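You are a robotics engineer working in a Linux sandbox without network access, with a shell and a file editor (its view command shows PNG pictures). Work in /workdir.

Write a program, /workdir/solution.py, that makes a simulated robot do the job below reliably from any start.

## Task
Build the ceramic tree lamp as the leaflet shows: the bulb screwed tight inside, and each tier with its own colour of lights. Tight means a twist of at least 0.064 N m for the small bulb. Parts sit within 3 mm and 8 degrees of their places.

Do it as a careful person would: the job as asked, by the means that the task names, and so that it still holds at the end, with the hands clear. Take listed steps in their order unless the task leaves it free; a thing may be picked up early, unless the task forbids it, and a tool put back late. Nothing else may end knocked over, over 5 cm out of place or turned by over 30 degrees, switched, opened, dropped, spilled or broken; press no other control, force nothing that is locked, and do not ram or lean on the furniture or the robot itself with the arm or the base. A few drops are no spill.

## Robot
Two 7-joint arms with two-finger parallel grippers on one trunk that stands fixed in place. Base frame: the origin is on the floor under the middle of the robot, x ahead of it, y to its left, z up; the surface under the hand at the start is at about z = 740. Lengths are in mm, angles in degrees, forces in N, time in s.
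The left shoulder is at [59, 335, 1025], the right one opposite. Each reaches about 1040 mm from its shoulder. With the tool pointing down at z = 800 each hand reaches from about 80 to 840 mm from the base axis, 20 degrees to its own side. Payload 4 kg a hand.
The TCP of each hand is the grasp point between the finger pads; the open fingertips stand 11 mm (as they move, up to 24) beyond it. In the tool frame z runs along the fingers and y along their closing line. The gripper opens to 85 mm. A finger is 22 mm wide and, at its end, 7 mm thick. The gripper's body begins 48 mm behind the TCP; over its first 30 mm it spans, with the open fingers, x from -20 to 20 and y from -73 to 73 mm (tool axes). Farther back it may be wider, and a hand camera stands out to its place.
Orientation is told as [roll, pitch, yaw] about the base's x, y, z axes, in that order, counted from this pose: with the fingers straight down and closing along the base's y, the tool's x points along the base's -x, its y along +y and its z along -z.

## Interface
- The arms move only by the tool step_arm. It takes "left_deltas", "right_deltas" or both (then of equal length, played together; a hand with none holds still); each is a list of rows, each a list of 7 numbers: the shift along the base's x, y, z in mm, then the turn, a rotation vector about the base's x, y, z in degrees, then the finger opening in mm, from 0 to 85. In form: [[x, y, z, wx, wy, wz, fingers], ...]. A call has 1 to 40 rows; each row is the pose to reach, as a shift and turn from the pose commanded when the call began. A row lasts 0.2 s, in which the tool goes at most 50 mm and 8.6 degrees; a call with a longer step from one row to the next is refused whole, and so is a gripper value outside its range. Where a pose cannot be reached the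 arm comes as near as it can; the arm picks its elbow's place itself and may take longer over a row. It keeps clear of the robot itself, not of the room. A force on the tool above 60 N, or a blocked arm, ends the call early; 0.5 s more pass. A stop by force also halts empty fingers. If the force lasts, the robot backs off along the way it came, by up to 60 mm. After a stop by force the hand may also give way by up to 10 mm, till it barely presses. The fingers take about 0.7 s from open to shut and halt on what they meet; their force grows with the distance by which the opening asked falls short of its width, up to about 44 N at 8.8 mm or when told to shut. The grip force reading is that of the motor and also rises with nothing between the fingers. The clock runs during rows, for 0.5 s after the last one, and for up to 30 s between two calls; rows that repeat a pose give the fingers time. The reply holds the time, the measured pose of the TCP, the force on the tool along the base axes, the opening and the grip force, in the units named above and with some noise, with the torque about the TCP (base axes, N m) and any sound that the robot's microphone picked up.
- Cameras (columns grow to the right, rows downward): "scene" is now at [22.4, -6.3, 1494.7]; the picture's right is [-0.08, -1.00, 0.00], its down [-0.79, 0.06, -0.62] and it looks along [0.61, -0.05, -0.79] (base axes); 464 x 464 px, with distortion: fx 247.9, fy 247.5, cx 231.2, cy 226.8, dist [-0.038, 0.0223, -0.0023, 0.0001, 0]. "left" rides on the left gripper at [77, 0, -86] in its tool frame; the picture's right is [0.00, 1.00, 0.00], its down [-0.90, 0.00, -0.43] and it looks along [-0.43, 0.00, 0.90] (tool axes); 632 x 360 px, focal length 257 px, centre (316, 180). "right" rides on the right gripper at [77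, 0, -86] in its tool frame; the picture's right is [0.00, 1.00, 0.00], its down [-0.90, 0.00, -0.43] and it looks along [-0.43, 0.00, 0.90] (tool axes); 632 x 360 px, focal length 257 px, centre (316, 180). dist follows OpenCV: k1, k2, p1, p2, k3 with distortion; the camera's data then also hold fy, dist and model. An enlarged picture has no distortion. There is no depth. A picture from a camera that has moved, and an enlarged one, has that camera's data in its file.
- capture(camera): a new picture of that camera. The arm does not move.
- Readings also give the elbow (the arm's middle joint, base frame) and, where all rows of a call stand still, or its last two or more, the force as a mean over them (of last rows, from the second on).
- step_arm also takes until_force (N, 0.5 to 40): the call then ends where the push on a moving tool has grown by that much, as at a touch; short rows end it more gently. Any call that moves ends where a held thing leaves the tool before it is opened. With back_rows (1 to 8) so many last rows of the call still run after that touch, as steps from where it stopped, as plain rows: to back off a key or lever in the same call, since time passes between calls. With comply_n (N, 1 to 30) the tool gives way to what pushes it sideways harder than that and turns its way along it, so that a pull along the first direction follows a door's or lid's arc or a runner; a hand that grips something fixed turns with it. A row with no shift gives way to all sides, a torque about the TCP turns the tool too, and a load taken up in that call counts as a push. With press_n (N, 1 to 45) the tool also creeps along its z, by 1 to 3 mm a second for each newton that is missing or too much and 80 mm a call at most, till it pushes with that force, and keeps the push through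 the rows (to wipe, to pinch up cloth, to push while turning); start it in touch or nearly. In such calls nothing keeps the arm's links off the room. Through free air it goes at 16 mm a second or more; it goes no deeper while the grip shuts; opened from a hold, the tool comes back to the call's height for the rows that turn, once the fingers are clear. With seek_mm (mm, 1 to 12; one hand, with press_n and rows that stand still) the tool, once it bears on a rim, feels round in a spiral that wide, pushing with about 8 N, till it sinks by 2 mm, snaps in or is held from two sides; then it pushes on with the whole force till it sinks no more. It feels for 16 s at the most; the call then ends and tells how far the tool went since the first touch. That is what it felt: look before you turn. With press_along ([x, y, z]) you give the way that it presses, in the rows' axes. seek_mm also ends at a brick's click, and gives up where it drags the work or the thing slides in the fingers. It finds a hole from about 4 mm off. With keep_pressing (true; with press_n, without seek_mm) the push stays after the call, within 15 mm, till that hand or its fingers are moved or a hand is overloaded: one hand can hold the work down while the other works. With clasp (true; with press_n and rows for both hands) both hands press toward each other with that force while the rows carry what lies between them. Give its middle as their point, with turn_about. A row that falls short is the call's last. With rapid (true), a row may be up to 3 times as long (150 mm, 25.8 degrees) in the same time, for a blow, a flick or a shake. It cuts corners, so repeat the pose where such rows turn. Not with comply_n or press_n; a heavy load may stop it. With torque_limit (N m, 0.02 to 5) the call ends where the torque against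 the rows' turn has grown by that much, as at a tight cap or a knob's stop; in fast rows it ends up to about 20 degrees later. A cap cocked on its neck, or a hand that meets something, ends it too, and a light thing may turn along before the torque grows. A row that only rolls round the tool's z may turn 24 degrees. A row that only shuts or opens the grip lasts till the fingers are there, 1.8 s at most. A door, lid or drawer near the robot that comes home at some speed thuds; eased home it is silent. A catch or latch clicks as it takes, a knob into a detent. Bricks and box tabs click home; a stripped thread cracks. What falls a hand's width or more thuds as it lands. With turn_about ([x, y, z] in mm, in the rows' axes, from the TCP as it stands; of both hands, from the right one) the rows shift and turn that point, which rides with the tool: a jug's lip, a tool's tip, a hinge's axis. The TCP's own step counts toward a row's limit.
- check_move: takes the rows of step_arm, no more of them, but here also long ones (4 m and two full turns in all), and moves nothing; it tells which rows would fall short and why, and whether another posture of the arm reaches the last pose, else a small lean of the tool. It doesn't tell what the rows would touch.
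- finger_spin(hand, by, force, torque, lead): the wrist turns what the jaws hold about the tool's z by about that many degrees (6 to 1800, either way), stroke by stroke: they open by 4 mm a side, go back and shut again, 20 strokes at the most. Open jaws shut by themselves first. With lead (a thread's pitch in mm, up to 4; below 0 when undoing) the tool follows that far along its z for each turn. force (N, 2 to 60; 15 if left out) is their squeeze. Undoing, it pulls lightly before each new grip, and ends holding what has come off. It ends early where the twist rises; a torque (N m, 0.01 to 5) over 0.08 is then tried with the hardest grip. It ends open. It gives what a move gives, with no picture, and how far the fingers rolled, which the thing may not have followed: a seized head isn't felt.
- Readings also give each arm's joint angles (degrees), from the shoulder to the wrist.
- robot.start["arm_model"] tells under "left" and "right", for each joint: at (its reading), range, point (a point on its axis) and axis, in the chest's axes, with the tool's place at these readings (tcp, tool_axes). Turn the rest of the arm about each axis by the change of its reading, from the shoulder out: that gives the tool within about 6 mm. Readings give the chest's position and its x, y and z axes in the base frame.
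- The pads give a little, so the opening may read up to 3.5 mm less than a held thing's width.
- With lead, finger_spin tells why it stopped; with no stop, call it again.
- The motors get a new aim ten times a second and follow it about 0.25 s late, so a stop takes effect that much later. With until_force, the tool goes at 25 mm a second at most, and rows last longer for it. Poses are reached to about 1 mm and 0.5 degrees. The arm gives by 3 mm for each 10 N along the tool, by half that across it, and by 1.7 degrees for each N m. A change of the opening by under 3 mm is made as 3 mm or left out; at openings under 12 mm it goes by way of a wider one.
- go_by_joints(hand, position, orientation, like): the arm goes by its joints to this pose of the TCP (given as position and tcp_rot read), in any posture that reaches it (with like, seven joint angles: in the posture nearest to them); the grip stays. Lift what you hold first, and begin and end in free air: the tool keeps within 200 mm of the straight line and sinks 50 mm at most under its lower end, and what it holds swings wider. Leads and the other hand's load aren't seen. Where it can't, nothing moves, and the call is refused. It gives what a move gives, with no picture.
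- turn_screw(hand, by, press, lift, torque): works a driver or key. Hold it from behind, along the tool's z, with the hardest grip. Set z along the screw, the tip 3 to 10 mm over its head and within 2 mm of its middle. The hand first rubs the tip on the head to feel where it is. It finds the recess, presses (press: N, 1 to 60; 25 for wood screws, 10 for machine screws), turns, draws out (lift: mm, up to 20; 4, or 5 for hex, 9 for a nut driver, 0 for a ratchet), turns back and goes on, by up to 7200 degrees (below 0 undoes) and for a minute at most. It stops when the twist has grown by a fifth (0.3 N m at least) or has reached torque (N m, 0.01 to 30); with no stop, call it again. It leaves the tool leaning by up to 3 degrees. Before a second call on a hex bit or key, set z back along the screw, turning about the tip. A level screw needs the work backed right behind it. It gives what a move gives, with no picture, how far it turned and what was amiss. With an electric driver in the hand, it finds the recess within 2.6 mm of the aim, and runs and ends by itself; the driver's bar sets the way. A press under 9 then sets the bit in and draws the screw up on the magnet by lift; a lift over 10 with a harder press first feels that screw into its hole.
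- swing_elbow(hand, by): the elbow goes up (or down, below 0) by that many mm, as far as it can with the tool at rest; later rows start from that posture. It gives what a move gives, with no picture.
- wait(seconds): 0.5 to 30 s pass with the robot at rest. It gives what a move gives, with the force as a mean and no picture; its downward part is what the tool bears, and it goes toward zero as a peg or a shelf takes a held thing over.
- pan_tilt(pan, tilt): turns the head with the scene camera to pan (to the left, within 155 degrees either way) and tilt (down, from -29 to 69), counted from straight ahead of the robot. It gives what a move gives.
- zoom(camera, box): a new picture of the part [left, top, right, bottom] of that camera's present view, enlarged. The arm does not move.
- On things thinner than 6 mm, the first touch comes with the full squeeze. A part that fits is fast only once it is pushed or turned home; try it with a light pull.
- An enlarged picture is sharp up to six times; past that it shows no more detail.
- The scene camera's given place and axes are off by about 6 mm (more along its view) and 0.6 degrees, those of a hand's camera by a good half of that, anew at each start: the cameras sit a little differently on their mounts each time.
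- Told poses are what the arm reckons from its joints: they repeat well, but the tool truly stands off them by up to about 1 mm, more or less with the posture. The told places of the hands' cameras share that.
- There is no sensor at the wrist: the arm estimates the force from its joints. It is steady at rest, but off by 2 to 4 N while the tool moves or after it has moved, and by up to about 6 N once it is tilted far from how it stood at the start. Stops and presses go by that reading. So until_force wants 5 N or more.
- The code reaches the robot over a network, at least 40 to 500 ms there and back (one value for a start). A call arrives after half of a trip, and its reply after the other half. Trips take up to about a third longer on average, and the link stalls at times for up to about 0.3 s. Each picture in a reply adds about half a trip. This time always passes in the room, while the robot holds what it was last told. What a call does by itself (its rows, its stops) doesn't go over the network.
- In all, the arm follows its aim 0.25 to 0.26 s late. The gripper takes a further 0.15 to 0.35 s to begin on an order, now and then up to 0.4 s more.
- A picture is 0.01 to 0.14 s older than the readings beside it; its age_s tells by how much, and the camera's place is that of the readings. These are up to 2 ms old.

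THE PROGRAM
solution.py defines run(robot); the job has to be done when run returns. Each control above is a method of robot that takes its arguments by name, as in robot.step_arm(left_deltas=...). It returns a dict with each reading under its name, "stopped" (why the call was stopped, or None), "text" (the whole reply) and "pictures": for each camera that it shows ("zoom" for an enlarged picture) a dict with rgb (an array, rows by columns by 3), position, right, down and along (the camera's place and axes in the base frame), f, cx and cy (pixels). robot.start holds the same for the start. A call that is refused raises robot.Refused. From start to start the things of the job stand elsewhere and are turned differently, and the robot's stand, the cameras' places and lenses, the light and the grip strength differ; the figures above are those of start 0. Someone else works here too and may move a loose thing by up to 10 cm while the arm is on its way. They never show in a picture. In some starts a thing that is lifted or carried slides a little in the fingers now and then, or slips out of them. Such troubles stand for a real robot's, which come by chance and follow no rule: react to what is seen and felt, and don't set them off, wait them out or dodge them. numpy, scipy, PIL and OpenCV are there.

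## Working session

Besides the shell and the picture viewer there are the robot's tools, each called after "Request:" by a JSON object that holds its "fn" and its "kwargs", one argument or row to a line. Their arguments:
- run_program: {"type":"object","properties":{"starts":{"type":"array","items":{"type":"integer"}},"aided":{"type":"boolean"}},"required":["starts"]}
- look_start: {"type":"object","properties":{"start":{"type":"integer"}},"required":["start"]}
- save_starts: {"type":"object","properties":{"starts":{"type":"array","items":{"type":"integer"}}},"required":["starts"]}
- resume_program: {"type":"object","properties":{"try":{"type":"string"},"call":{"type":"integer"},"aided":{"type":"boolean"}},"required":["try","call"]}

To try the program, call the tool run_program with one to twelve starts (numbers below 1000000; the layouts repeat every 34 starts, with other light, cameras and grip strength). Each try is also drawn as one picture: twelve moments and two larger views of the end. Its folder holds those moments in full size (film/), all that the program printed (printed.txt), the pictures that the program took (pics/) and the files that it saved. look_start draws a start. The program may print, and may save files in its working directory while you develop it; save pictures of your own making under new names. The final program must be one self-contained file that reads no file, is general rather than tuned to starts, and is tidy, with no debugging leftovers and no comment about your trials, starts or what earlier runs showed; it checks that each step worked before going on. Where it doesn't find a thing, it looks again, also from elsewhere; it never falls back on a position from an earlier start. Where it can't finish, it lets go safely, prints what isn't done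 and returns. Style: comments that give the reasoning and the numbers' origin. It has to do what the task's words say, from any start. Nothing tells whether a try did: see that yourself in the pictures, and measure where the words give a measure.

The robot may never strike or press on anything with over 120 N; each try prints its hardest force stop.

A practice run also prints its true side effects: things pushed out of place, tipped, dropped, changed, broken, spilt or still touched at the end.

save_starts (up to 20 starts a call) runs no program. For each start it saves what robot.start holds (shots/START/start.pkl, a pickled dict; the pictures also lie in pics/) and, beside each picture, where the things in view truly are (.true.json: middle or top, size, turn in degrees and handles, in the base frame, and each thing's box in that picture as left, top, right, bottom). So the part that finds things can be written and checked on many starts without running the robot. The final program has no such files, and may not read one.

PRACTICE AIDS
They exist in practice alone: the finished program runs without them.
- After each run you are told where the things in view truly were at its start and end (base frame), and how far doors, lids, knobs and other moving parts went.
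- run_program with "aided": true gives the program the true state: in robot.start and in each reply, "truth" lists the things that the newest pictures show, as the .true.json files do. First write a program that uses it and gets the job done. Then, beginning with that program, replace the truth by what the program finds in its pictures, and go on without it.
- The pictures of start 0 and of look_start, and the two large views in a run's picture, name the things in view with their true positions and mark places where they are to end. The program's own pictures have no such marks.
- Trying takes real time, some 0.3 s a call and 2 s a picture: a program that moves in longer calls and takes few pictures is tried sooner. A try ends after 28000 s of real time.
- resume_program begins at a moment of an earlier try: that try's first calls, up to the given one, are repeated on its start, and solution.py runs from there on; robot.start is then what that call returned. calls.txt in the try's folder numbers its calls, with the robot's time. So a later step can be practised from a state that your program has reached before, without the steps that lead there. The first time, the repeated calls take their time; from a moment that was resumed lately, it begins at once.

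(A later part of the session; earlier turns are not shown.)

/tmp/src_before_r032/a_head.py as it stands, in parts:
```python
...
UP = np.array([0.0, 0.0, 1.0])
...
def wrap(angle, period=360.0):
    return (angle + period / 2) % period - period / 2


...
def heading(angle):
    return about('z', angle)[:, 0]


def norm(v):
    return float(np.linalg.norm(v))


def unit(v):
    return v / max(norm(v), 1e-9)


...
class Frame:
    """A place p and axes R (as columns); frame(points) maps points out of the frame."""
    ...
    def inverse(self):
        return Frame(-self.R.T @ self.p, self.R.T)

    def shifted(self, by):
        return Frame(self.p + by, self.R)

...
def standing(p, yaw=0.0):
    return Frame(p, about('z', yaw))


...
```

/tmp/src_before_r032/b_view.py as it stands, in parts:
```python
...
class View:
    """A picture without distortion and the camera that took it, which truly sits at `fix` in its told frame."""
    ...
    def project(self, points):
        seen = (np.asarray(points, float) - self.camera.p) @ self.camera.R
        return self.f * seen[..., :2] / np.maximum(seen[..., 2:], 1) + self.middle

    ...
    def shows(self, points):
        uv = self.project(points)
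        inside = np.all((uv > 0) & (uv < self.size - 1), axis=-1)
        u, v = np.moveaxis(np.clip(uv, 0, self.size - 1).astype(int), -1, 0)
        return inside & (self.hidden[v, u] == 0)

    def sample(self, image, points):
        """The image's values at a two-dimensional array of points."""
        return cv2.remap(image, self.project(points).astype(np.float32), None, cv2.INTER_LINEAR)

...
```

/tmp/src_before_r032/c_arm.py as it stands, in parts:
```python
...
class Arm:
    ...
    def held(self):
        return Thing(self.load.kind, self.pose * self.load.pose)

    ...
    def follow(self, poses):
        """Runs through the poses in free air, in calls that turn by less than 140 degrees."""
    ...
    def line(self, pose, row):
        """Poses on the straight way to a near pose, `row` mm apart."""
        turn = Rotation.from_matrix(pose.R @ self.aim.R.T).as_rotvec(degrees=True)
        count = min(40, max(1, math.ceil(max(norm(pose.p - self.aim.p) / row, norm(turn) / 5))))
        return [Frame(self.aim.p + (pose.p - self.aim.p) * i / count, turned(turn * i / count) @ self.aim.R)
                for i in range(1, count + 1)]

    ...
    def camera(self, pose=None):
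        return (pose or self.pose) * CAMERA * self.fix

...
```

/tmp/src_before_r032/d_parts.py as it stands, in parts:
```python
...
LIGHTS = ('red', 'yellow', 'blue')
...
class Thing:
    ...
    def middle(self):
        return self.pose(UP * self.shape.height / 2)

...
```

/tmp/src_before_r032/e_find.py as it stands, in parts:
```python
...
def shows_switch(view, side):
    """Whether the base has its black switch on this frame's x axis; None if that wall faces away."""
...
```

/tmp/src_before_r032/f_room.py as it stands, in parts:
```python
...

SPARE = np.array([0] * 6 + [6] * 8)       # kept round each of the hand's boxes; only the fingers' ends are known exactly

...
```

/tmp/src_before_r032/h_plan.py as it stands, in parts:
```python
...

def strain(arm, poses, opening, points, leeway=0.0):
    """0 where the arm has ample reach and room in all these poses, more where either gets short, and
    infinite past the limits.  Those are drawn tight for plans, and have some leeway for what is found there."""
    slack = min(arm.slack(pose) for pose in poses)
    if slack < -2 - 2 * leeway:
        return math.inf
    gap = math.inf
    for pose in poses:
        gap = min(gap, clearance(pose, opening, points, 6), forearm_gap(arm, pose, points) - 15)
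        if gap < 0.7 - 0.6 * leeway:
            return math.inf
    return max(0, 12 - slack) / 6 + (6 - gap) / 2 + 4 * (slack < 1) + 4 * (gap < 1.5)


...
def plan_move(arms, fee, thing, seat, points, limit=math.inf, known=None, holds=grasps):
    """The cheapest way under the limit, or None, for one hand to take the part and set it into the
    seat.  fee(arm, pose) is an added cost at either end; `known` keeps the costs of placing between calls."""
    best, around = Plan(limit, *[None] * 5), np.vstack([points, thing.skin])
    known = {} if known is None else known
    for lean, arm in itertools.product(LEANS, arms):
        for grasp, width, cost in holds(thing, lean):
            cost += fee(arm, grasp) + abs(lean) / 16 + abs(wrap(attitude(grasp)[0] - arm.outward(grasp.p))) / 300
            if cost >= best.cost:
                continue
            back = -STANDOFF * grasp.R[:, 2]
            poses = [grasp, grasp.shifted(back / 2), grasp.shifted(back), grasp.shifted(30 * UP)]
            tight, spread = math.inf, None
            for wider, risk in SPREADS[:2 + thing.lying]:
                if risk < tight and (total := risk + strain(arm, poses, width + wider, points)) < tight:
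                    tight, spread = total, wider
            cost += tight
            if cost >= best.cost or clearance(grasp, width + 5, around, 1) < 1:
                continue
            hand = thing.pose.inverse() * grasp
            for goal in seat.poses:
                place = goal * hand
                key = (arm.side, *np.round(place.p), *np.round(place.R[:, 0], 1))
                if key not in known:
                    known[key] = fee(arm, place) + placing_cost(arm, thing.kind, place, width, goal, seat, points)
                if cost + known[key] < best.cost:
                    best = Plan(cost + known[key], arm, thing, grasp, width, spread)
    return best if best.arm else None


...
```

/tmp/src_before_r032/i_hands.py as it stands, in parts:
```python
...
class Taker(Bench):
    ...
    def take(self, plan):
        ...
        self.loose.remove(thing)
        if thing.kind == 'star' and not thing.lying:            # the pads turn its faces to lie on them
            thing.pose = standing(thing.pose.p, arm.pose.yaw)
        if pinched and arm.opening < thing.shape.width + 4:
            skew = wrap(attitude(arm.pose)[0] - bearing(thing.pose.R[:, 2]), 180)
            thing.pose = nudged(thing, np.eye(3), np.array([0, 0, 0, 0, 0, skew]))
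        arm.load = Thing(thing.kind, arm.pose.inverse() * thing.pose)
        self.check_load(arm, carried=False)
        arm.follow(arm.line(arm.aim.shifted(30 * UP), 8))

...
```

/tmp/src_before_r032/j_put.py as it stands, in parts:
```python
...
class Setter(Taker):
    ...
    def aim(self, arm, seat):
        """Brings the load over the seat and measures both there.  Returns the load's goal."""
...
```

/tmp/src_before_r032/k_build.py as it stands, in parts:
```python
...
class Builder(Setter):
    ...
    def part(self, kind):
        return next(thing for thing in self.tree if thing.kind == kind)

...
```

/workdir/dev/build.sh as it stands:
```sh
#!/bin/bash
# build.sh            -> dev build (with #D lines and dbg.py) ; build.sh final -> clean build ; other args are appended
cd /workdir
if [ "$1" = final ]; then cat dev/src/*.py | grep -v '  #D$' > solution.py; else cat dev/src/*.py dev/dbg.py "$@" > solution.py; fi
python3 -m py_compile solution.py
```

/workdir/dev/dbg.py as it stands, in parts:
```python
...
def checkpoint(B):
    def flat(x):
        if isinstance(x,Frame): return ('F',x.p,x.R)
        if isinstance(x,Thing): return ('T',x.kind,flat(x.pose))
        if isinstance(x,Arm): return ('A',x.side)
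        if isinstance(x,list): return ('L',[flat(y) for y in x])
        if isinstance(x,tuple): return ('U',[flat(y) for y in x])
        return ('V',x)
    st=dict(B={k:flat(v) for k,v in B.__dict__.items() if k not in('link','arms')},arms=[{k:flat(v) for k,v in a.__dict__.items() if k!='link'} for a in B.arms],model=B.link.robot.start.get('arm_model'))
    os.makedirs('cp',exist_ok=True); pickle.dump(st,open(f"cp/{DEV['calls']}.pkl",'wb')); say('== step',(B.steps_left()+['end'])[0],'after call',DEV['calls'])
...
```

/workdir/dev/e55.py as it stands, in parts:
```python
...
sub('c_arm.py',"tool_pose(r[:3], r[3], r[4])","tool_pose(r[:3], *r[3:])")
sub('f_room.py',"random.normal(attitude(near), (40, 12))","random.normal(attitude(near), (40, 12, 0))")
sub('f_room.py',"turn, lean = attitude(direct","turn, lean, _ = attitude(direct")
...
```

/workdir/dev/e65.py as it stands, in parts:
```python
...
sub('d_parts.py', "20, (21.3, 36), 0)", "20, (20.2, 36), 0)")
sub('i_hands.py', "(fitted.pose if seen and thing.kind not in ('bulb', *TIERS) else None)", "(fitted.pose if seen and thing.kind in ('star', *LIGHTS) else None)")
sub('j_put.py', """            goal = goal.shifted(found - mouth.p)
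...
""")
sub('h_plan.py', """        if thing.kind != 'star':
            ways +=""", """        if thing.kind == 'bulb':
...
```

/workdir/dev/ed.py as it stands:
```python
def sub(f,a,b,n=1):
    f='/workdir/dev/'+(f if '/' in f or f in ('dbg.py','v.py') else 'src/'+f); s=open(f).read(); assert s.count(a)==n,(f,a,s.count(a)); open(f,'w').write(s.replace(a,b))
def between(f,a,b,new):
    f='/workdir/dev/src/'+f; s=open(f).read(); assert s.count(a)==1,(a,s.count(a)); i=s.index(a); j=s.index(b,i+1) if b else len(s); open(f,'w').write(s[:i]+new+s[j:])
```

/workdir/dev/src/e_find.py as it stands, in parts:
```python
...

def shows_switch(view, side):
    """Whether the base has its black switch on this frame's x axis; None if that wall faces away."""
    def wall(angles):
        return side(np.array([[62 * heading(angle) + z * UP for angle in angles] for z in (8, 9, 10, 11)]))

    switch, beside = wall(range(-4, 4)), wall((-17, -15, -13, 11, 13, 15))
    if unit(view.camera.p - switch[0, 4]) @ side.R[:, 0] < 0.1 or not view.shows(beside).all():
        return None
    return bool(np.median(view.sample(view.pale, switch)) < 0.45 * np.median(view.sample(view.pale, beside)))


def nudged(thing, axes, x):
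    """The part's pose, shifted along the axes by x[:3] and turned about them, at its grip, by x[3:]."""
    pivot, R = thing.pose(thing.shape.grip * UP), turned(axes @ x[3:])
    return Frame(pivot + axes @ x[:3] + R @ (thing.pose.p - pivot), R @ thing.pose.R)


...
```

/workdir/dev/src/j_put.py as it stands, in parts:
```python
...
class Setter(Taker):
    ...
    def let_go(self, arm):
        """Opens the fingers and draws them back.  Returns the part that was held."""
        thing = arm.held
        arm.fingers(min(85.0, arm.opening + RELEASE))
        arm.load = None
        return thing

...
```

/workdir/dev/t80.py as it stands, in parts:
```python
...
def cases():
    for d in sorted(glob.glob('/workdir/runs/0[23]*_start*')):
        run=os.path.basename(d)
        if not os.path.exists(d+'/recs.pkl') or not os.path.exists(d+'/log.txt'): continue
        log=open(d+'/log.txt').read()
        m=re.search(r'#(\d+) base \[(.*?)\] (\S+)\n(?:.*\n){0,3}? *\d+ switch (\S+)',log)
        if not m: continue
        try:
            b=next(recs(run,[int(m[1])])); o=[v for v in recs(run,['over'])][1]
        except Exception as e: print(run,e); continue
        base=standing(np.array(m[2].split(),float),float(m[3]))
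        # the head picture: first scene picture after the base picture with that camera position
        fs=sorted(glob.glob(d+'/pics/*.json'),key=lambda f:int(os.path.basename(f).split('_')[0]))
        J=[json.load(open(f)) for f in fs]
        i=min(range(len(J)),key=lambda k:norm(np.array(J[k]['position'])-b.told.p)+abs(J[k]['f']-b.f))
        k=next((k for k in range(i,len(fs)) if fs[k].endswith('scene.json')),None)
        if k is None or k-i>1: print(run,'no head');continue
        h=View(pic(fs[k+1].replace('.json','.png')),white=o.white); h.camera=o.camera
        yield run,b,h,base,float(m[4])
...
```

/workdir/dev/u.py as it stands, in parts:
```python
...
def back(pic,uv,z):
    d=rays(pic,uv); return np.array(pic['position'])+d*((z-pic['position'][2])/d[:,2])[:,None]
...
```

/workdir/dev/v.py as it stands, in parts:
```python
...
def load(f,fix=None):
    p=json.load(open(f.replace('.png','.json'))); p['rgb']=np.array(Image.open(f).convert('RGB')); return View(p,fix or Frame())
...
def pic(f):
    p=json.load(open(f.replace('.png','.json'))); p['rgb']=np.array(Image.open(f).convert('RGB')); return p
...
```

View /workdir/dev/z.png

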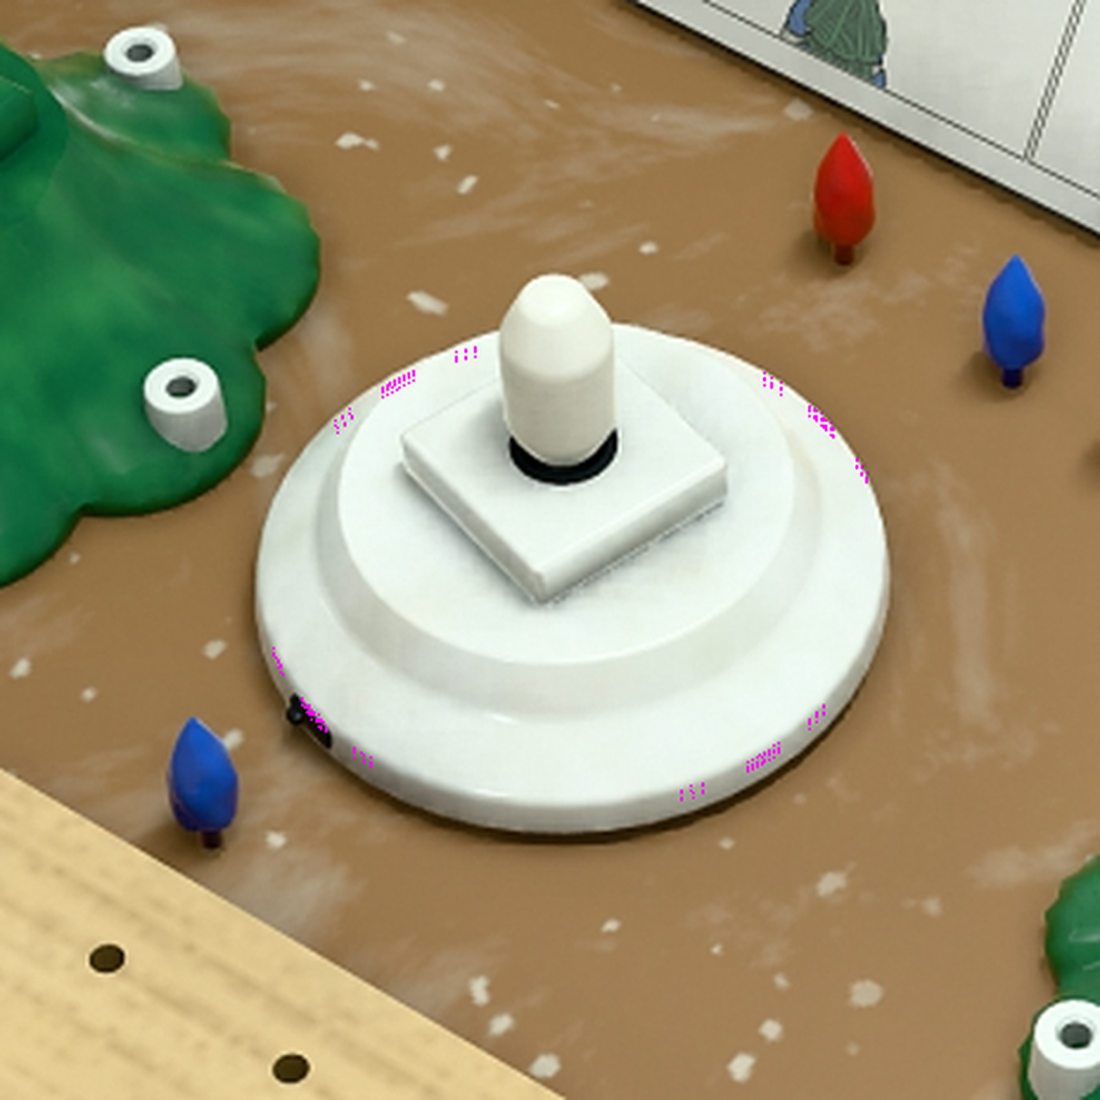

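```bash
cd /workdir/dev; cat > t81.py <<'E'
from t80 import *
def ratios(view,side):
    def wall(r,angles):
        return np.median(view.sample(view.pale,side(np.array([[r * heading(angle) + z * UP for angle in angles] for z in (8, 9, 10, 11)]))))
    if unit(view.camera.p - side((62,0,9))) @ side.R[:, 0] < 0.1 or not view.shows(side([62*heading(a)+9*UP for a in(-17,15)])).all(): return None
    return np.array([wall(r,range(-4,4))/max(1,wall(r,(-17,-15,-13,11,13,15))) for r in (59,60.5,62,63.5,65)])
for run,b,h,base,s in cases():
    if run<'025': continue
    d='/workdir/runs/'+run
    fs=sorted(glob.glob(d+'/pics/*.json'),key=lambda f:int(os.path.basename(f).split('_')[0]))
    J=[json.load(open(f)) for f in fs]
    k=min(range(len(J)),key=lambda k:abs(J[k]['f']-h.f)+abs(J[k]['cx']-h.middle[0]-.5))
    views=[h]
    for j in range(k+1,k+4):
        v=View(pic(fs[j].replace('.json','.png')),white=b.white)
        if v.told.p[2]>1300: break
        sag=np.array(J[k-2]['position'])-b.told.p
        v.camera=Frame(v.told.p-sag,v.told.R)*(b.told.inverse()*b.camera)
        if any(norm(v.project(standing(base.p,base.yaw+w)((62,0,10)))-v.size/2)<60 for w in (0,90,180,270)): views.append(v)
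        else: break
    out=[]
    for i,v in enumerate(views):
        for w in (0,90,180,270):
            r=ratios(v,standing(base.p,base.yaw+w))
            if r is not None: out.append(f"{'hH'[i>0]}{w}:{r.min():.2f}"+(str(r) if r.min()<.6 else ''))
    print(run[4:],round(wrap(s-base.yaw))%360,*out)
E
python3 t81.py | cut -c1-130
```

```text
022_start3 list index out of range
022_start9 list index out of range
024_start219 list index out of range
024_start233 list index out of range
start215 270 h0:0.97 h270:0.15[0.98 0.96 0.21 0.15 0.51]
start219 90 h0:1.00 h270:0.97 H90:0.13[1.   0.99 0.13 0.5  0.71]
start230 270 h0:0.78 h270:0.20[0.97 0.91 0.31 0.2  0.33]
start238 270 h0:0.79 h270:0.13[0.9  0.19 0.13 0.25 0.59]
start243 270 h0:0.95 h270:0.16[0.95 0.33 0.16 0.3  0.63]
start246 270 h0:0.96 h270:0.17[0.94 0.28 0.17 0.39 0.71]
start219 90 h0:0.83 h270:0.98 H90:0.15[1.04 1.03 0.15 0.59 0.82]
start230 270 h0:0.79 h270:0.19[0.98 0.96 0.32 0.19 0.34]
start246 270 h0:0.96 h270:0.18[0.96 0.41 0.18 0.31 0.72]
start344 90 h0:0.96 h270:0.99 H90:0.12[0.98 0.98 0.12 0.43 0.58]
start346 270 h0:0.96 h270:0.19[0.98 0.69 0.19 0.32 0.58]
start347 270 h0:0.97 h270:0.15[0.97 0.43 0.15 0.19 0.44]
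start350 270 h0:0.85 h270:0.19[0.98 0.96 0.2  0.19 0.56]
start352 180 h0:0.81 h270:0.96 H90:0.90
start353 270 h0:0.91 h270:0.15[0.97 0.39 0.15 0.18 0.43]
start354 270 h0:0.84 h270:0.15[0.95 0.9  0.2  0.15 0.35] H90:0.96
start356 180 h0:0.95 h270:0.98 H90:0.90
start357 270 h0:0.67 h270:0.15[0.97 0.72 0.15 0.33 0.62]
start347 270 h0:0.97 h270:0.16[0.97 0.55 0.16 0.17 0.34]
start357 270 h0:0.71 h270:0.16[0.96 0.66 0.16 0.36 0.62]
start358 180 h0:0.98 h270:0.82 H90:0.95
start359 180 h0:0.92 h270:0.98 H90:1.00
start360 0 h0:0.15[0.99 0.73 0.15 0.27 0.69] h270:0.97
start361 270 h0:0.97 h270:0.16[0.97 0.7  0.21 0.16 0.38]
start362 270 h0:0.91 h270:0.16[0.98 0.92 0.2  0.16 0.45]
start363 270 h0:0.92 h270:0.16[0.96 0.89 0.22 0.16 0.44]
start364 270 h0:0.90 h270:0.14[0.97 0.6  0.14 0.16 0.44]
start365 0 h0:0.24[1.   0.99 0.24 0.25 0.89] h270:0.98
start367 270 h0:0.96 h270:0.18[1.   0.61 0.18 0.26 0.64]
start368 270 h0:0.93 h270:0.16[0.95 0.84 0.16 0.2  0.5 ]
start341 0 h0:0.30[1.01 0.98 0.35 0.3  0.95] h270:1.00
start342 270 h0:0.88 h270:0.15[1.   0.47 0.15 0.2  0.44]
start343 270 h0:0.67 h270:0.17[0.97 0.68 0.17 0.22 0.47]
start349 270 h0:0.96 h270:0.16[0.98 0.97 0.24 0.16 0.39]
start351 270 h0:0.98 h270:0.17[0.97 0.7  0.17 0.27 0.69]
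start362 270 h0:0.93 h270:0.18[0.98 0.89 0.21 0.18 0.51]
start367 270 h0:0.97 h270:0.21[0.99 0.71 0.21 0.21 0.56]
start368 270 h0:0.97 h270:0.16[0.94 0.86 0.16 0.16 0.54]
start370 270 h0:0.95 h270:0.15[0.97 0.6  0.15 0.2  0.43]
start371 270 h0:0.95 h270:0.14[0.96 0.44 0.14 0.18 0.46]
start372 270 h0:0.72 h270:0.16[0.96 0.71 0.17 0.16 0.44]
start373 90 h0:0.94 h270:1.00
start374 270 h0:0.80 h270:0.14[0.96 0.57 0.14 0.2  0.46]
start375 270 h180:0.78 h270:0.15[1.   0.74 0.24 0.15 0.24]
start376 270 h0:0.85 h270:0.17[0.97 0.83 0.21 0.17 0.3 ]
start377 270 h0:0.99 h270:0.20[0.97 0.9  0.2  0.25 0.59]
start378 90 h0:0.90 h270:0.98 H90:0.21[0.99 0.95 0.29 0.21 0.53]
start379 270 h0:0.81 h270:0.14[0.96 0.69 0.17 0.14 0.38]
start380 270 h0:0.98 h270:0.19[0.97 0.87 0.19 0.25 0.5 ]
start381 270 h0:0.91 h270:0.19[0.95 0.41 0.19 0.23 0.49]
start382 270 h0:0.96 h270:0.17[1.   0.94 0.21 0.17 0.48]
start383 270 h0:0.81 h270:0.18[0.98 0.99 0.3  0.18 0.42]
start384 270 h0:0.95 h270:0.22[1.01 1.   0.31 0.22 0.53]
start385 270 h0:0.80 h270:0.20[1.   0.96 0.2  0.29 0.78]
start386 180 h0:0.66 h270:0.97 H90:0.82
start387 270 h0:0.92 h270:0.15[0.97 0.61 0.15 0.16 0.37]
start388 180 h0:0.98 h270:0.16[0.98 1.01 0.52 0.16 0.3 ] H90:0.81
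start389 90 h0:1.00 h270:0.98 H90:0.15[0.99 0.99 0.15 0.15 0.66]
start390 180 h0:0.76 h270:0.96 H90:0.75
start391 270 h0:1.00 h270:0.17[0.97 0.95 0.17 0.32 0.53]
start392 180 h0:0.99 h270:0.81 H90:1.07
start393 180 h0:0.84 h270:0.97 H90:0.96
start394 180 h0:0.17[1.   1.   0.63 0.17 0.37] h270:0.99 H90:0.85
start395 270 h0:0.95 h270:0.20[0.99 0.63 0.2  0.2  0.46]
start396 180 h0:0.99 h270:0.17[0.85 0.17 0.54 0.64 0.75] H90:0.95
start397 270 h0:0.86 h270:0.18[0.98 0.89 0.22 0.18 0.47]
start398 270 h0:0.83 h270:0.18[0.97 0.75 0.19 0.18 0.47]
start399 0 h0:0.12[0.99 0.96 0.4  0.12 0.63] h270:0.97
start400 270 h0:0.72 h270:0.14[0.95 0.94 0.22 0.14 0.29]
start401 270 h0:0.96 h270:0.18[0.98 0.89 0.23 0.18 0.44]
start402 180 h0:0.99 h270:0.14[0.99 0.99 0.56 0.14 0.45] H90:1.05
start403 270 h0:0.85 h270:0.23[0.98 0.89 0.23 0.28 0.67]
start404 270 h0:0.75 h270:0.18[0.97 0.9  0.18 0.22 0.58]
start405 270 h0:0.80 h270:0.16[0.99 0.73 0.17 0.16 0.47]
start406 270 h0:0.84 h270:0.16[0.98 0.93 0.22 0.16 0.39]
start407 90 h0:0.98 h270:0.97 H180:0.93
start408 270 h0:0.95 h270:0.14[1.   0.77 0.14 0.25 0.54]
start409 180 h0:0.14[1.   0.99 0.49 0.14 0.62] h270:1.00 H90:0.88
```

```bash
cd /workdir/dev; cat > e66.py <<'E'
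from ed import *
between('e_find','def shows_switch','def nudged','''def shows_switch(view, side):
    """Whether the base has its black switch on this frame's x axis; None if that wall faces away.
    The switch is a fifth as bright as the wall beside it; both may show a little off their places."""
    def wall(radius, angles):
        return side(np.array([[radius * heading(angle) + z * UP for angle in angles] for z in (8, 9, 10, 11)]))

    def level(points):
        return np.median(view.sample(view.pale, points))

    switch, beside = range(-4, 4), (-17, -15, -13, 11, 13, 15)
    if unit(view.camera.p - side((62, 0, 9))) @ side.R[:, 0] < 0.1 or not view.shows(wall(62, beside)).all():
        return None
    return any(level(wall(radius, switch)) < 0.45 * level(wall(radius, beside)) for radius in np.linspace(59, 65, 5))


''')
sub('j_put','"""Opens the fingers and draws them back.  Returns the part that was held."""','"""Opens the fingers a little.  Returns the part that was held."""')
E
cat ed.py; python3 e66.py; python3 t80.py | grep -c True; cat t76.py t75.py
```

```text
def sub(f,a,b,n=1):
    f='/workdir/dev/'+(f if '/' in f or f in ('dbg.py','v.py') else 'src/'+f); s=open(f).read(); assert s.count(a)==n,(f,a,s.count(a)); open(f,'w').write(s.replace(a,b))
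def between(f,a,b,new):
    f='/workdir/dev/src/'+f; s=open(f).read(); assert s.count(a)==1,(a,s.count(a)); i=s.index(a); j=s.index(b,i+1) if b else len(s); open(f,'w').write(s[:i]+new+s[j:])
62
from t70 import *
def boxgaps(pose,opening,points):
    b=hand_boxes(round(opening)); loc=pose.inverse()(points)[:,None]
    out=np.maximum(np.maximum(b[:,0]-loc,loc-b[:,1]),0); return (np.sqrt((out**2).sum(2).min(0))-SPARE).round(1)
for run in sys.argv[1:]:
    run='031_start'+run; D=pickle.load(open(f'/workdir/runs/{run}/recs.pkl','rb'))['recs']; n=[d['n'] for d in D if d['tag']=='over'][-1]
    B=next(recs(run,[n])).B
    k=B.steps_left()[0]; t=[x for x in B.loose if x.kind==k][0]; pts=B.obstacles(t); pts=pts[norm_(pts-t.middle)<450] if 0 else pts
    res=[]
    for lean in LEANS+(-40,-48,-56,64):
      for arm in B.arms:
        for g,w,c in (pinches if t.lying else grasps)(t,lean):
            sl=min(arm.slack(x) for x in (g,g.shifted(-45*g.R[:,2])))
            if sl>-12: res.append((round(min(clearance(g,w+5,pts,3),sl/2+2),1),round(sl),arm.side,lean,round(w),np.round(attitude(g)),g))
    res.sort(key=lambda r:-r[0])
    print(run)
    for r in res[:3]: print('  ',r[:-1],round(lowest(r[-1],r[4]+5)-TABLE,1),boxgaps(r[-1],r[4]+5,pts)[::1].clip(-9,9))
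from t70 import *
for run in sys.argv[1:]:
    run='031_start'+run; D=pickle.load(open(f'/workdir/runs/{run}/recs.pkl','rb'))['recs']; n=[d['n'] for d in D if d['tag']=='over'][-1]
    B=next(recs(run,[n])).B
    for a in B.arms: a.load=None
    k=B.steps_left()[0]; log=[]; fake(B,log); t0=time.time(); t=[x for x in B.loose if x.kind==k][0]; d=t.middle-B.tree[0].pose.p
    print(run,k,t.middle,t.pose.R[:,2],'r',round(norm(d[:2])),'side',round(wrap(bearing(d)-bearing(B.tree[0].pose.p))))
    try: B.fetch(k,B.seat_for(k)); ok='OK'
    except Trouble as e: ok='FAIL'
    print(ok,log,round(time.time()-t0),flush=True)Traceback (most recent call last):
  File "/workdir/dev/e66.py", line 2, in <module>
    between('e_find','def shows_switch','def nudged','''def shows_switch(view, side):
    ~~~~~~~^^^^^^^^^^^^^^^^^^^^^^^^^^^^^^^^^^^^^^^^^^^^^^^^^^^^^^^^^^^^^^^^^^^^^^^^^^
        """Whether the base has its black switch on this frame's x axis; None if that wall faces away.
        ^^^^^^^^^^^^^^^^^^^^^^^^^^^^^^^^^^^^^^^^^^^^^^^^^^^^^^^^^^^^^^^^^^^^^^^^^^^^^^^^^^^^^^^^^^^^^^
    ...<12 lines>...
    
    
    ''')
    ^^^^
  File "/workdir/dev/ed.py", line 4, in between
    f='/workdir/dev/src/'+f; s=open(f).read(); assert s.count(a)==1,(a,s.count(a)); i=s.index(a); j=s.index(b,i+1) if b else len(s); open(f,'w').write(s[:i]+new+s[j:])
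                               ~~~~^^^
FileNotFoundError: [Errno 2] No such file or directory: '/workdir/dev/src/e_find'
```

```bash
cd /workdir/dev; sed -i "s/'e_find'/'e_find.py'/; s/'j_put'/'j_put.py'/" e66.py; python3 e66.py; python3 t80.py | grep -c True; cat t70.py | head -40; cat drop.py drop1.py drop2.py
```

```text
68
from v import *
import time
def fake(B,log):
    def take(plan):
        log.append(f'take {plan.thing.kind} {plan.arm.side[0]} {plan.cost:.1f} {np.round(attitude(plan.grasp)[1:])} +{plan.spread}'); B.loose.remove(plan.thing); B.cur=plan
    def set_aside(arm,seat):
        hand=B.cur.thing.pose.inverse()*B.cur.grasp; pts=B.obstacles()
        g=min(seat.poses,key=lambda g:placing_cost(arm,B.cur.thing.kind,g*hand,B.cur.width,g,seat,pts)); log.append(f'set l{attitude(g*hand)[1]:.0f}'); B.loose.append(Thing(B.cur.thing.kind,g))
    B.take,B.set_aside=take,set_aside
def lastrec(run,tagn):
    D=pickle.load(open(f'/workdir/runs/{run}/recs.pkl','rb'))['recs']
    return [d['n'] for d in D if d['tag']=='placed'][tagn]
if __name__=='__main__':
  rng=np.random.default_rng(int(sys.argv[1])); kind=sys.argv[2] if len(sys.argv)>2 else None
  runs=sorted(glob.glob('/workdir/runs/029_start*'))+sorted(glob.glob('/workdir/runs/028_start*'))
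  for i in range(14):
    run=runs[rng.integers(len(runs))].split('/')[-1]
    try: n=lastrec(run,int(rng.choice([2,6,10])) if not kind else -1)
    except IndexError: continue
    B=next(recs(run,[n])).B
    for a in B.arms: a.load=None
    if kind: B.tree=[t for t in B.tree if t.kind!='star']; B.loose=[t for t in B.loose if t.kind!='star']
    k=kind or B.steps_left()[0]
    if k not in LIGHTS and not kind: continue
    B.loose=[t for t in B.loose if t.kind!=k]
    while 1:
        p=B.tree[0].pose.p+rng.uniform(90,260)*heading(rng.uniform(0,360))+6.6*UP
        t=Thing(k,Frame(p,about('z',rng.uniform(0,360))@SHAPES[k].fallen))
        if np.all(B.table[:,:2]@p[:2]+B.table[:,2]<0) and cdist(t.skin,B.obstacles()).min()>3 and np.any(abs(B.tray.pose.inverse()(p)[:2])>(200,60)): break
    B.loose.append(t); log=[]; fake(B,log); t0=time.time()
    try: B.fetch(k,B.seat_for(k)); ok='OK'
    except Trouble as e: ok='FAIL'
    print(ok,run,n,p.round(),round(bearing(t.pose.R[:,2])),'gap',round(cdist(t.skin,np.vstack([x.skin for x in B.tree+[B.tray]]+[B.backdrop])).min()),log,round(time.time()-t0),flush=True)

# ---- DEV: drops parts on purpose to exercise the recovery
def drop_hook(choose):
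    travel=Bench.travel; state={}
    def t2(s,arm,goal):
        if 'plan' not in state:
            state['plan']=choose(np.random.default_rng(int(abs(sum(s.link.robot.start['left_position'])+sum(s.link.robot.start['pictures']['scene']['position']))*100) if not RESUME else SEED)); say('DROP plan',str(state['plan']))
        if arm.load and arm.load.kind in state['plan'] and s.tree and norm((goal*arm.load.pose).p[:2]-s.tree[0].pose.p[:2])<80:
            back=state['plan'].pop(arm.load.kind)
            poses=route(arm,goal,s.obstacles()); fine=[arm.aim]
            for p in poses: fine+=arm.between(fine[-1],p,12)
            here=next(p for p in fine if norm((p.p-goal.p)[:2])<=back+0.5)
            k=next(i for i,p in enumerate(poses) if norm((p.p-goal.p)[:2])<=back+0.5)
            arm.follow(poses[:k]+[here]); say('DROP',arm.load,back,arm.held.pose.p)
            arm.fingers(arm.opening+10); arm.grip=0.0
            arm.follow(poses[k:k+2]); arm.rest(1); arm.check_grip()
        return travel(s,arm,goal)
    Bench.travel=t2
SEED=0
drop_hook(lambda r:{**{k:int(r.choice([0,6,12,20,30,45,60,80])) for k in TIERS}, str(r.choice(LIGHTS)):int(r.choice([0,20,60,150]))})
def plan2(r):
    p={str(r.choice(TIERS)):int(r.choice([12,20,30,45,80,999])),str(r.choice(LIGHTS)):int(r.choice([6,20,60,999]))}
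    p[str(r.choice(['bulb','tip','star']))]=int(r.choice([0,10,999]))
    return p
drop_hook(plan2)
```

```bash
cd /workdir/dev; timeout 500 python3 t76.py 387 396 392 388
```

```text
031_start387
   (np.float64(0.4), 25, 'left', 40, 33, array([360.,  40.,  -0.])) 2.2 [1.6 3.9 3.1 9.  5.1 2.5 4.9 0.4 9.  9.  9.  9.  9.  9. ]
   (np.float64(0.3), 15, 'left', 40, 36, array([345.,  40.,  -0.])) 2.1 [5.7 2.3 8.9 3.6 9.  5.7 8.1 0.3 9.  9.  9.  9.  9.  9. ]
   (np.float64(0.0), 33, 'left', 32, 33, array([360.,  32.,  -0.])) 2.2 [0.  3.3 1.6 8.  1.6 4.9 1.9 4.9 9.  9.  9.  9.  9.  9. ]
031_start396
   (np.float64(0.4), 26, 'right', 40, 33, array([359.,  40.,  -0.])) 2.2 [3.6 2.4 6.4 3.7 7.  5.9 0.4 0.4 9.  9.  9.  9.  9.  9. ]
   (np.float64(0.4), 26, 'right', -40, 33, array([179., -40.,  -0.])) 2.2 [2.4 3.6 3.7 6.4 5.9 7.  0.4 0.4 9.  9.  8.2 9.  9.  9. ]
   (np.float64(0.0), 32, 'right', 32, 33, array([359.,  32.,  -0.])) 2.2 [0.9 0.  5.1 2.8 3.8 2.5 3.3 0.1 9.  9.  9.  9.  9.  9. ]
031_start392
   (np.float64(-0.2), 34, 'right', 0, 20, array([12.,  0., -0.])) 2.3 [ 9.   9.   9.   9.   9.   9.  -0.2  0.6  9.   0.5  9.   9.   9.   9. ]
   (np.float64(-0.4), 24, 'right', 8, 36, array([117.,   8.,  -0.])) 0.9 [ 9.   9.   9.   9.   9.   9.   6.  -0.4  7.1  3.8  4.7  9.   9.   4. ]
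   (np.float64(-1.4), -3, 'right', 8, 33, array([162.,   8.,  -0.])) 1.0 [ 9.   9.   9.   9.   9.   9.   9.   0.8  9.   2.8 -1.4  9.   9.   6.5]
031_start388
   (np.float64(2.4), 35, 'left', 24, 15, array([16., 24., -0.])) 2.4 [6.1 9.  9.  9.  9.  9.  3.  6.8 9.  9.  9.  9.  9.  9. ]
   (np.float64(2.4), 35, 'left', -24, 15, array([196., -24.,  -0.])) 2.4 [9.  6.1 9.  9.  9.  9.  6.8 3.  9.  9.  9.  9.  9.  9. ]
   (np.float64(2.4), 30, 'left', 32, 15, array([16., 32., -0.])) 2.4 [9.  9.  9.  9.  9.  9.  9.  5.1 9.  9.  9.  9.  9.  9. ]
```

```bash
cd /workdir/dev; cat > e67.py <<'E'
from ed import *
sub('f_room.py',"SPARE = np.array([0] * 6 + [6] * 8)       # kept","SPARE = np.array([0] * 6 + [4] * 2 + [6] * 6)       # kept")
E
python3 e67.py; timeout 550 python3 t75.py 387 396 392 388; cat res.sh; for s in 387 396 392 388; do grep -n "== step" ../runs/031_start$s/log.txt | tail -3; tail -4 ../runs/031_start$s/log.txt | cut -c1-150; done
```

```text
031_start387 red [ 578.56 -207.74  746.6 ] [0.51 0.86 0.  ] r 75 side -170
FAIL [] 8
031_start396 red [398.56 259.07 746.6 ] [0.51 0.86 0.  ] r 74 side 154
FAIL [] 10
031_start392 yellow [ 732.79 -264.85  746.6 ] [0.74 0.67 0.  ] r 122 side -4
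stopover; direct None
OK ['take yellow r 9.5 [-8. -0.] +8.0', 'set l-8', 'take yellow r 11.4 [-24.  -0.] +16.0', 'set l66', 'take yellow r 1.9 [ 0. -0.] +16.0'] 16
031_start388 red [575.92 -94.34 746.6 ] [-0.85 -0.52  0.  ] r 92 side -165
OK ['take red l 13.4 [-24.  -0.] +8.0', 'set l66', 'take red r 2.4 [ 4. -0.] +16.0'] 6
#!/bin/bash
# res.sh RUN CALL [extra.py] : dev build that resumes from a checkpoint
cd /workdir; echo "RESUME='$(base64 -w0 runs/$1/cp/$2.pkl)'; RESUME_CALL=$2" > dev/_res.py; dev/build.sh dev/_res.py $3
146:  692 == step red after call 349
150:  692 == step red after call 359
154:  692 == step red after call 369
  692 == step red after call 369
Given up: no hand can bring the red light to its place.  Not on the lamp: red light, medium tier, yellow light, yellow light, yellow light, yellow lig
  692 END real 1167.78 cpu 246.27
  692   #66 end
200:  881 == step red after call 521
204:  881 == step red after call 531
208:  881 == step red after call 541
  881 == step red after call 541
Given up: no hand can bring the red light to its place.  Not on the lamp: red light, medium tier, yellow light, yellow light, yellow light, yellow lig
  881 END real 1641.41 cpu 363.95
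  881   #64 end
212:  900 == step yellow after call 547
216:  900 == step yellow after call 557
220:  900 == step yellow after call 567
  900 == step yellow after call 567
Given up: no hand can bring the yellow light to its place.  Not on the lamp: yellow light, small tier, blue light, blue light, blue light, blue light,
  900 END real 1471.83 cpu 293.20
  900   #105 end
196:  876 == step red after call 514
200:  876 == step red after call 524
204:  876 == step red after call 534
  876 == step red after call 534
Given up: no hand can bring the red light to its place.  Not on the lamp: red light, medium tier, yellow light, yellow light, yellow light, yellow lig
  876 END real 1616.35 cpu 387.54
  876   #81 end
```

```bash
cd /workdir/dev; cat > e68.py <<'E'
from ed import *
sub('h_plan.py','''def strain(arm''','''def lift(thing, grasp):
    """The first move with a part.  A fallen light may lie under a tier's edge, so it is drawn out the way the fingers came."""
    return 30 * (-grasp.R[:, 2] if thing.kind in LIGHTS and thing.lying else UP)


def strain(arm''')
sub('h_plan.py',"grasp.shifted(back), grasp.shifted(30 * UP)]","grasp.shifted(back), grasp.shifted(lift(thing, grasp))]")
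sub('i_hands.py',"arm.follow(arm.line(arm.aim.shifted(30 * UP), 8))","arm.follow(arm.line(arm.aim.shifted(lift(thing, grasp)), 8))")
E
python3 e68.py; timeout 550 python3 t75.py 387 396 392 388
```

```text
031_start387 red [ 578.56 -207.74  746.6 ] [0.51 0.86 0.  ] r 75 side -170
pull out
stopover; direct None
OK ['take red l 12.9 [40. -0.] +16.0', 'set l40', 'take red r 3.0 [ 0. -0.] +16.0', 'set l0', 'take red r 11.1 [-24.  -0.] +16.0', 'set l66', 'take red r 1.9 [ 0. -0.] +16.0'] 18
031_start396 red [398.56 259.07 746.6 ] [0.51 0.86 0.  ] r 74 side 154
pull out
stopover; direct 18.562051729884374
OK ['take red r 12.7 [40. -0.] +16.0', 'set l40', 'take red l 3.1 [ 0. -0.] +16.0', 'set l0', 'take red r 11.3 [-16.  -0.] +16.0', 'set l74', 'take red r 1.9 [ 0. -0.] +16.0'] 49
031_start392 yellow [ 732.79 -264.85  746.6 ] [0.74 0.67 0.  ] r 122 side -4
stopover; direct None
OK ['take yellow r 9.5 [-8. -0.] +8.0', 'set l-8', 'take yellow r 11.4 [-24.  -0.] +16.0', 'set l66', 'take yellow r 1.9 [ 0. -0.] +16.0'] 14
031_start388 red [575.92 -94.34 746.6 ] [-0.85 -0.52  0.  ] r 92 side -165
OK ['take red l 13.4 [-24.  -0.] +8.0', 'set l66', 'take red r 2.4 [ 4. -0.] +16.0'] 5
```

```bash
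cd /workdir; grep -n -e "== step" -e Trying runs/031_start387/log.txt | tail -22 | head -12; grep -n -e "== step" -e Trying runs/031_start396/log.txt | tail -22 | head -12; dev/res.sh 031_start387 349
```

```text
68:  445 == step red after call 171
78:  489 == step red after call 195
88:  523 == step red after call 218
98:  558 == step red after call 242
103:Trying again: the medium tier is not where it was.
106:  582 == step red after call 258
111:Trying again: the medium tier is not where it was.
114:  608 == step red after call 273
119:Trying again: the medium tier is not where it was.
122:  632 == step red after call 288
131:Trying again: no hand can bring the red light to its place.
134:  692 == step red after call 319
142:  757 == step red after call 380
152:  801 == step red after call 404
162:  833 == step red after call 427
172:  865 == step red after call 450
173:Trying again: no hand can bring the red light to its place.
176:  881 == step red after call 461
177:Trying again: no hand can bring the red light to its place.
180:  881 == step red after call 471
181:Trying again: no hand can bring the red light to its place.
184:  881 == step red after call 481
185:Trying again: no hand can bring the red light to its place.
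188:  881 == step red after call 491
```

Request:
{"fn": "resume_program", "kwargs": {
  "try": "031_start387",
  "call": 349
}}

```text
start 387: the program crashed; ended at 740 s after 0 calls; force stops 0; side effects: none; picture: runs/033_start387/film.png
truly, at the start (base frame, mm): lamp base middle [654.0, -223.0, 763.0], turned -135.0 degrees; large tree tier middle [802.0, -106.0, 770.0], turned 157.0 degrees; red twist light middle [555.0, -9.0, 758.0], turned 102.0 degrees; red twist light middle [695.0, -349.0, 758.0], turned -164.0 degrees; red twist light middle [410.0, -161.0, 758.0], turned 29.0 degrees; red twist light middle [530.0, -45.0, 758.0], turned 134.0 degrees; medium tree tier middle [564.0, -342.0, 769.0], turned -44.0 degrees; yellow twist light middle [680.0, 52.0, 758.0], turned 25.0 degrees; yellow twist light middle [532.0, -460.0, 758.0], turned -35.0 degrees; yellow twist light middle [518.0, -76.0, 758.0], turned -53.0 degrees; yellow twist light middle [586.0, 6.0, 758.0], turned -136.0 degrees; small tree tier middle [400.0, -369.0, 768.0], turned -126.0 degrees; blue twist light middle [553.0, -91.0, 765.0], turned -135.0 degrees; blue twist light middle [339.0, -253.0, 758.0], turned 117.0 degrees; blue twist light middle [770.0, -261.0, 758.0], turned 131.0 degrees; blue twist light middle [362.0, -281.0, 758.0], turned -127.0 degrees
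truly, at the end (base frame, mm): lamp base middle [653.0, -219.0, 763.0], turned -136.0 degrees; large tree tier middle [653.0, -219.0, 804.0], turned 134.0 degrees; red twist light middle [703.0, -170.0, 801.0], turned 103.0 degrees; red twist light middle [578.0, -208.0, 746.0], turned 151.0 degrees; red twist light middle [702.0, -269.0, 801.0], turned 0.0 degrees; red twist light middle [604.0, -168.0, 801.0], turned 135.0 degrees; medium tree tier middle [818.0, -98.0, 769.0], turned -120.0 degrees; yellow twist light middle [680.0, 52.0, 758.0], turned 25.0 degrees; yellow twist light middle [532.0, -460.0, 758.0], turned -35.0 degrees; yellow twist light middle [518.0, -76.0, 758.0], turned -53.0 degrees; yellow twist light middle [586.0, 6.0, 758.0], turned -136.0 degrees; small tree tier middle [400.0, -369.0, 768.0], turned -126.0 degrees; blue twist light middle [553.0, -91.0, 765.0], turned -135.0 degrees; blue twist light middle [339.0, -253.0, 758.0], turned 117.0 degrees; blue twist light middle [770.0, -261.0, 758.0], turned 131.0 degrees; blue twist light middle [362.0, -281.0, 758.0], turned -127.0 degrees
Traceback (most recent call last):
  File "solution.py", line 2227, in run
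    builder.build()
    ~~~~~~~~~~~~~^^
  File "solution.py", line 2200, in build
    checkpoint(self)  #D
    ~~~~~~~~~~^^^^^^
  File "solution.py", line 2292, in checkpoint
    os.makedirs('cp',exist_ok=True); pickle.dump(st,open(f"cp/{DEV['calls']}.pkl",'wb')); say('== step',(B.steps_left()+['end'])[0],'after call',DEV['calls'])
                                     ~~~~~~~~~~~^^^^^^^^^^^^^^^^^^^^^^^^^^^^^^^^^^^^^^^^
AttributeError: Can't get local object 'resumed.<locals>.<lambda>'
```

```bash
cd /workdir; sed -i "s/if k not in('link','arms')/if k not in('link','arms','clear_the_view')/" dev/dbg.py; dev/res.sh 031_start387 349
```

```text
(no output)
```

Request:
{"fn": "resume_program", "kwargs": {
  "try": "031_start387",
  "call": 349
}}

```text
start 387: the program ran to its end; ended at 1951 s after 813 calls; force stops 0; side effects: lamp blue on the floor; picture: runs/034_start387/film.png
truly, at the start (base frame, mm): lamp base middle [654.0, -223.0, 763.0], turned -135.0 degrees; large tree tier middle [802.0, -106.0, 770.0], turned 157.0 degrees; red twist light middle [555.0, -9.0, 758.0], turned 102.0 degrees; red twist light middle [695.0, -349.0, 758.0], turned -164.0 degrees; red twist light middle [410.0, -161.0, 758.0], turned 29.0 degrees; red twist light middle [530.0, -45.0, 758.0], turned 134.0 degrees; medium tree tier middle [564.0, -342.0, 769.0], turned -44.0 degrees; yellow twist light middle [680.0, 52.0, 758.0], turned 25.0 degrees; yellow twist light middle [532.0, -460.0, 758.0], turned -35.0 degrees; yellow twist light middle [518.0, -76.0, 758.0], turned -53.0 degrees; yellow twist light middle [586.0, 6.0, 758.0], turned -136.0 degrees; small tree tier middle [400.0, -369.0, 768.0], turned -126.0 degrees; blue twist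 light middle [553.0, -91.0, 765.0], turned -135.0 degrees; blue twist light middle [339.0, -253.0, 758.0], turned 117.0 degrees; blue twist light middle [770.0, -261.0, 758.0], turned 131.0 degrees; blue twist light middle [362.0, -281.0, 758.0], turned -127.0 degrees
truly, at the end (base frame, mm): lamp base middle [654.0, -218.0, 763.0], turned -138.0 degrees; large tree tier middle [654.0, -218.0, 804.0], turned 133.0 degrees; red twist light middle [704.0, -170.0, 801.0], turned 102.0 degrees; red twist light middle [603.0, -267.0, 801.0], turned 6.0 degrees; red twist light middle [605.0, -168.0, 801.0], turned 133.0 degrees; medium tree tier middle [654.0, -219.0, 851.0], turned -136.0 degrees; yellow twist light middle [655.0, -167.0, 849.0], turned 83.0 degrees; yellow twist light middle [602.0, -218.0, 849.0], turned -12.0 degrees; yellow twist light middle [653.0, -271.0, 849.0], turned 162.0 degrees; small tree tier middle [654.0, -219.0, 896.0], turned -137.0 degrees; blue twist light middle [680.0, -194.0, 895.0], turned -120.0 degrees; blue twist light middle [242.0, 256.0, 6.0], turned -77.0 degrees; blue twist light middle [630.0, -193.0, 895.0], turned 114.0 degrees; blue twist light middle [628.0, -243.0, 895.0], turned 99.0 degrees; tree tip middle [743.0, 98.0, 761.0], turned 53.0 degrees; star middle [438.0, -236.0, 774.0], turned -135.0 degrees
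```

```bash
cd /workdir; head -40 runs/034_start387/log.txt | cut -c1-170; echo ...; grep -n -B14 -A25 -m1 "blue light has\|blue light is not\|blue light does" runs/034_start387/log.txt | cut -c1-190
```

```text
  740 == step red after call 349
  740 pull out
  740 take red light left 14.43 [344.6 40.0 -0.0] [570.3 -205.7 764.7] 36.22 16.00
calibration left [-1.3  2.8  2.7  0.2 -0.4 -0.1  0.1  3.9  0.3 -0.1] [ 553.7 -121.8  758.3] 60 0.2888784331588718
  788   #0 wide
  788   #1 close (0.67 False) [0.1 -0.7 0.0] 1.23
  796   #2 gripped 0.26 [-2.0 1.3 0.0] [0.0 0.0 0.0] 12.50
  798 put red light [524.1 -333.5 746.6] [345.0 40.1 0.0]
  802   #3 hover 0.38 [-0.0 -1.4 1.5] [0.0 0.0 0.0] 12.50
  810   feel [0.0 0.0 0.0] stopped in row 20 (left hand): 0.10 [1.3 2.7 1.5] 12.50
  813 take red light right 10.99 [345.0 -24.0 -0.0] [551.4 -340.8 767.3] 12.40 16.00
  826   #4 wide
  826   #5 close (0.86 False) [-0.1 0.3 0.0] -0.83
  833   #6 gripped 0.41 [-2.0 0.8 0.0] [0.0 0.0 0.0] 9.90
  835 put red light [644.3 -60.6 747.0] [315.1 65.7 -0.0]
  845   #7 hover 0.67 [1.0 0.7 0.0] [0.0 2.0 -0.0] 9.90
  845   #8 mouth [-0.2 -0.3 0.0]
  852   feel [0.0 0.0 0.0] stopped in row 21 (right hand) -2.24 [0.7 -1.8 1.8] 9.90
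  856 take red light right 1.18 [30.0 0.0 -0.0] [644.2 -60.9 788.7] 12.40 16.00
  862   #9 wide
  862   #10 close (0.79 False) [0.2 0.1 0.0] 0.00
  869   #11 gripped 0.58 [-0.5 0.3 0.0] [0.0 0.0 0.0] 11.70
  871 put red light [602.8 -268.0 783.0] [29.8 -0.1 0.3]
  875   #12 hover 0.80 [0.0 -0.1 -0.4] [0.0 0.0 0.0] 11.70
  875   #13 mouth [-2.7 6.3 0.0]
  884   #14 deep None [0.3 -0.2 0.9] [0.3 0.6 0.7]
  889   #15 placed 0.95 0.71 [-0.1 -0.4 0.0] [0.4 -0.3 0.0]
  889 == step medium after call 434
  889 take medium tier right 3.81 [60.3 24.0 -0.0] [815.3 -104.4 812.2] 31 16.00
  893   #16 wide
  893   #17 close (0.89 True) [-1.0 0.3 0.0] -0.21
  900   #18 gripped 2 [-0.4 0.1 0.0] [0.0 0.0 0.0] 32.00
  903 put medium tier [653.4 -219.6 822.0] [44.0 24.1 0.1]
  907   #19 hover 2 [0.3 0.1 -0.4] [0.0 -0.3 0.0] 32.00
  913   feel [0.0 0.0 0.0] stopped in row 10 (right hand) 8.95 [1.1 1.1 1.0] 32.00
  916   feel [1.7 0.0 0.0] stopped in row 7 (right hand): 9.35 [-0.4 0.6 0.4] 32.00
  921   feel [-1.7 0.0 0.0] stopped in row 9 (right hand): 9.05 [1.7 1.1 1.0] 32.00
  925   feel [0.9 1.5 0.0] stopped in row 9 (right hand): 8.35 [0.8 -0.1 0.8] 32.00
  929   feel [-0.9 -1.5 0.0] stopped in row 5 (right hand): 11.95 [-0.6 -0.9 0.6] 32.00
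  934   feel [-0.8 1.5 0.0] stopped in row 12 (right hand) 7.75 [-0.1 -1.2 1.1] 32.00
...
166- 1399 put blue light [680.6 -193.2 877.2] [44.9 0.0 -0.0]
167- 1403   #78 hover 0.70 [0.0 -0.2 -0.2] [0.0 0.0 0.0] 12.50
168- 1403   #79 mouth [-0.8 -0.9 0.0]
169- 1412   #80 deep None [0.0 -0.4 0.6] [-0.7 -0.6 1.6]
170- 1417   #81 placed 0.93 0.66 [0.5 -0.1 0.0] [0.4 0.0 0.0]
171- 1417 == step blue after call 793
172- 1417 take blue light right 1.79 [15.1 -4.0 -0.0] [340.8 -252.3 778.1] 12.40 16.00
173- 1423   #82 wide
174- 1423   #83 close (0.88 False) [-0.0 -0.0 0.0] 0.00
175- 1430   #84 gripped 0.79 [-0.1 -0.8 0.0] [0.0 0.0 0.0] 12.70
176- 1432 put blue light [679.8 -244.1 877.2] [315.1 -3.7 -0.0]
177- 1435    HEARD heard: thud
178- 1435    STOP step_arm stopped in row 12 (right hand): the held thing left the tool; the commanded pose is now the measured one
179- 1436    HEARD heard: thud, thud
180:Trying again: the blue light has slipped out.
181- 1436 TROUBLE ([441.5 -262.8 971.4] 0.00)
182- 1444   #85 over 2
183- 1444 == step blue after call 818
184- 1457   #86 search 2
185- 1461   #87 search 2
186- 1466   #88 search 2
187- 1469   #89 search 2
188- 1475   #90 search 2
189- 1480   #91 search 2
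190- 1485   #92 search 2
191- 1495   #93 search 2
192-Trying again: no blue light is in sight.
193- 1495 TROUBLE ([334.3 -160.6 893.8] 21.30)
194- 1500   #94 over 2
195- 1500 == step blue after call 857
196- 1514   #95 search 2
197- 1518   #96 search 2
198- 1523   #97 search 2
199- 1526   #98 search 2
200- 1531   #99 search 2
201- 1535   #100 search 2
202- 1540   #101 search 2
203- 1550   #102 search 2
204-Trying again: no blue light is in sight.
205- 1550 TROUBLE ([334.9 -160.0 893.6] 21.30)
```

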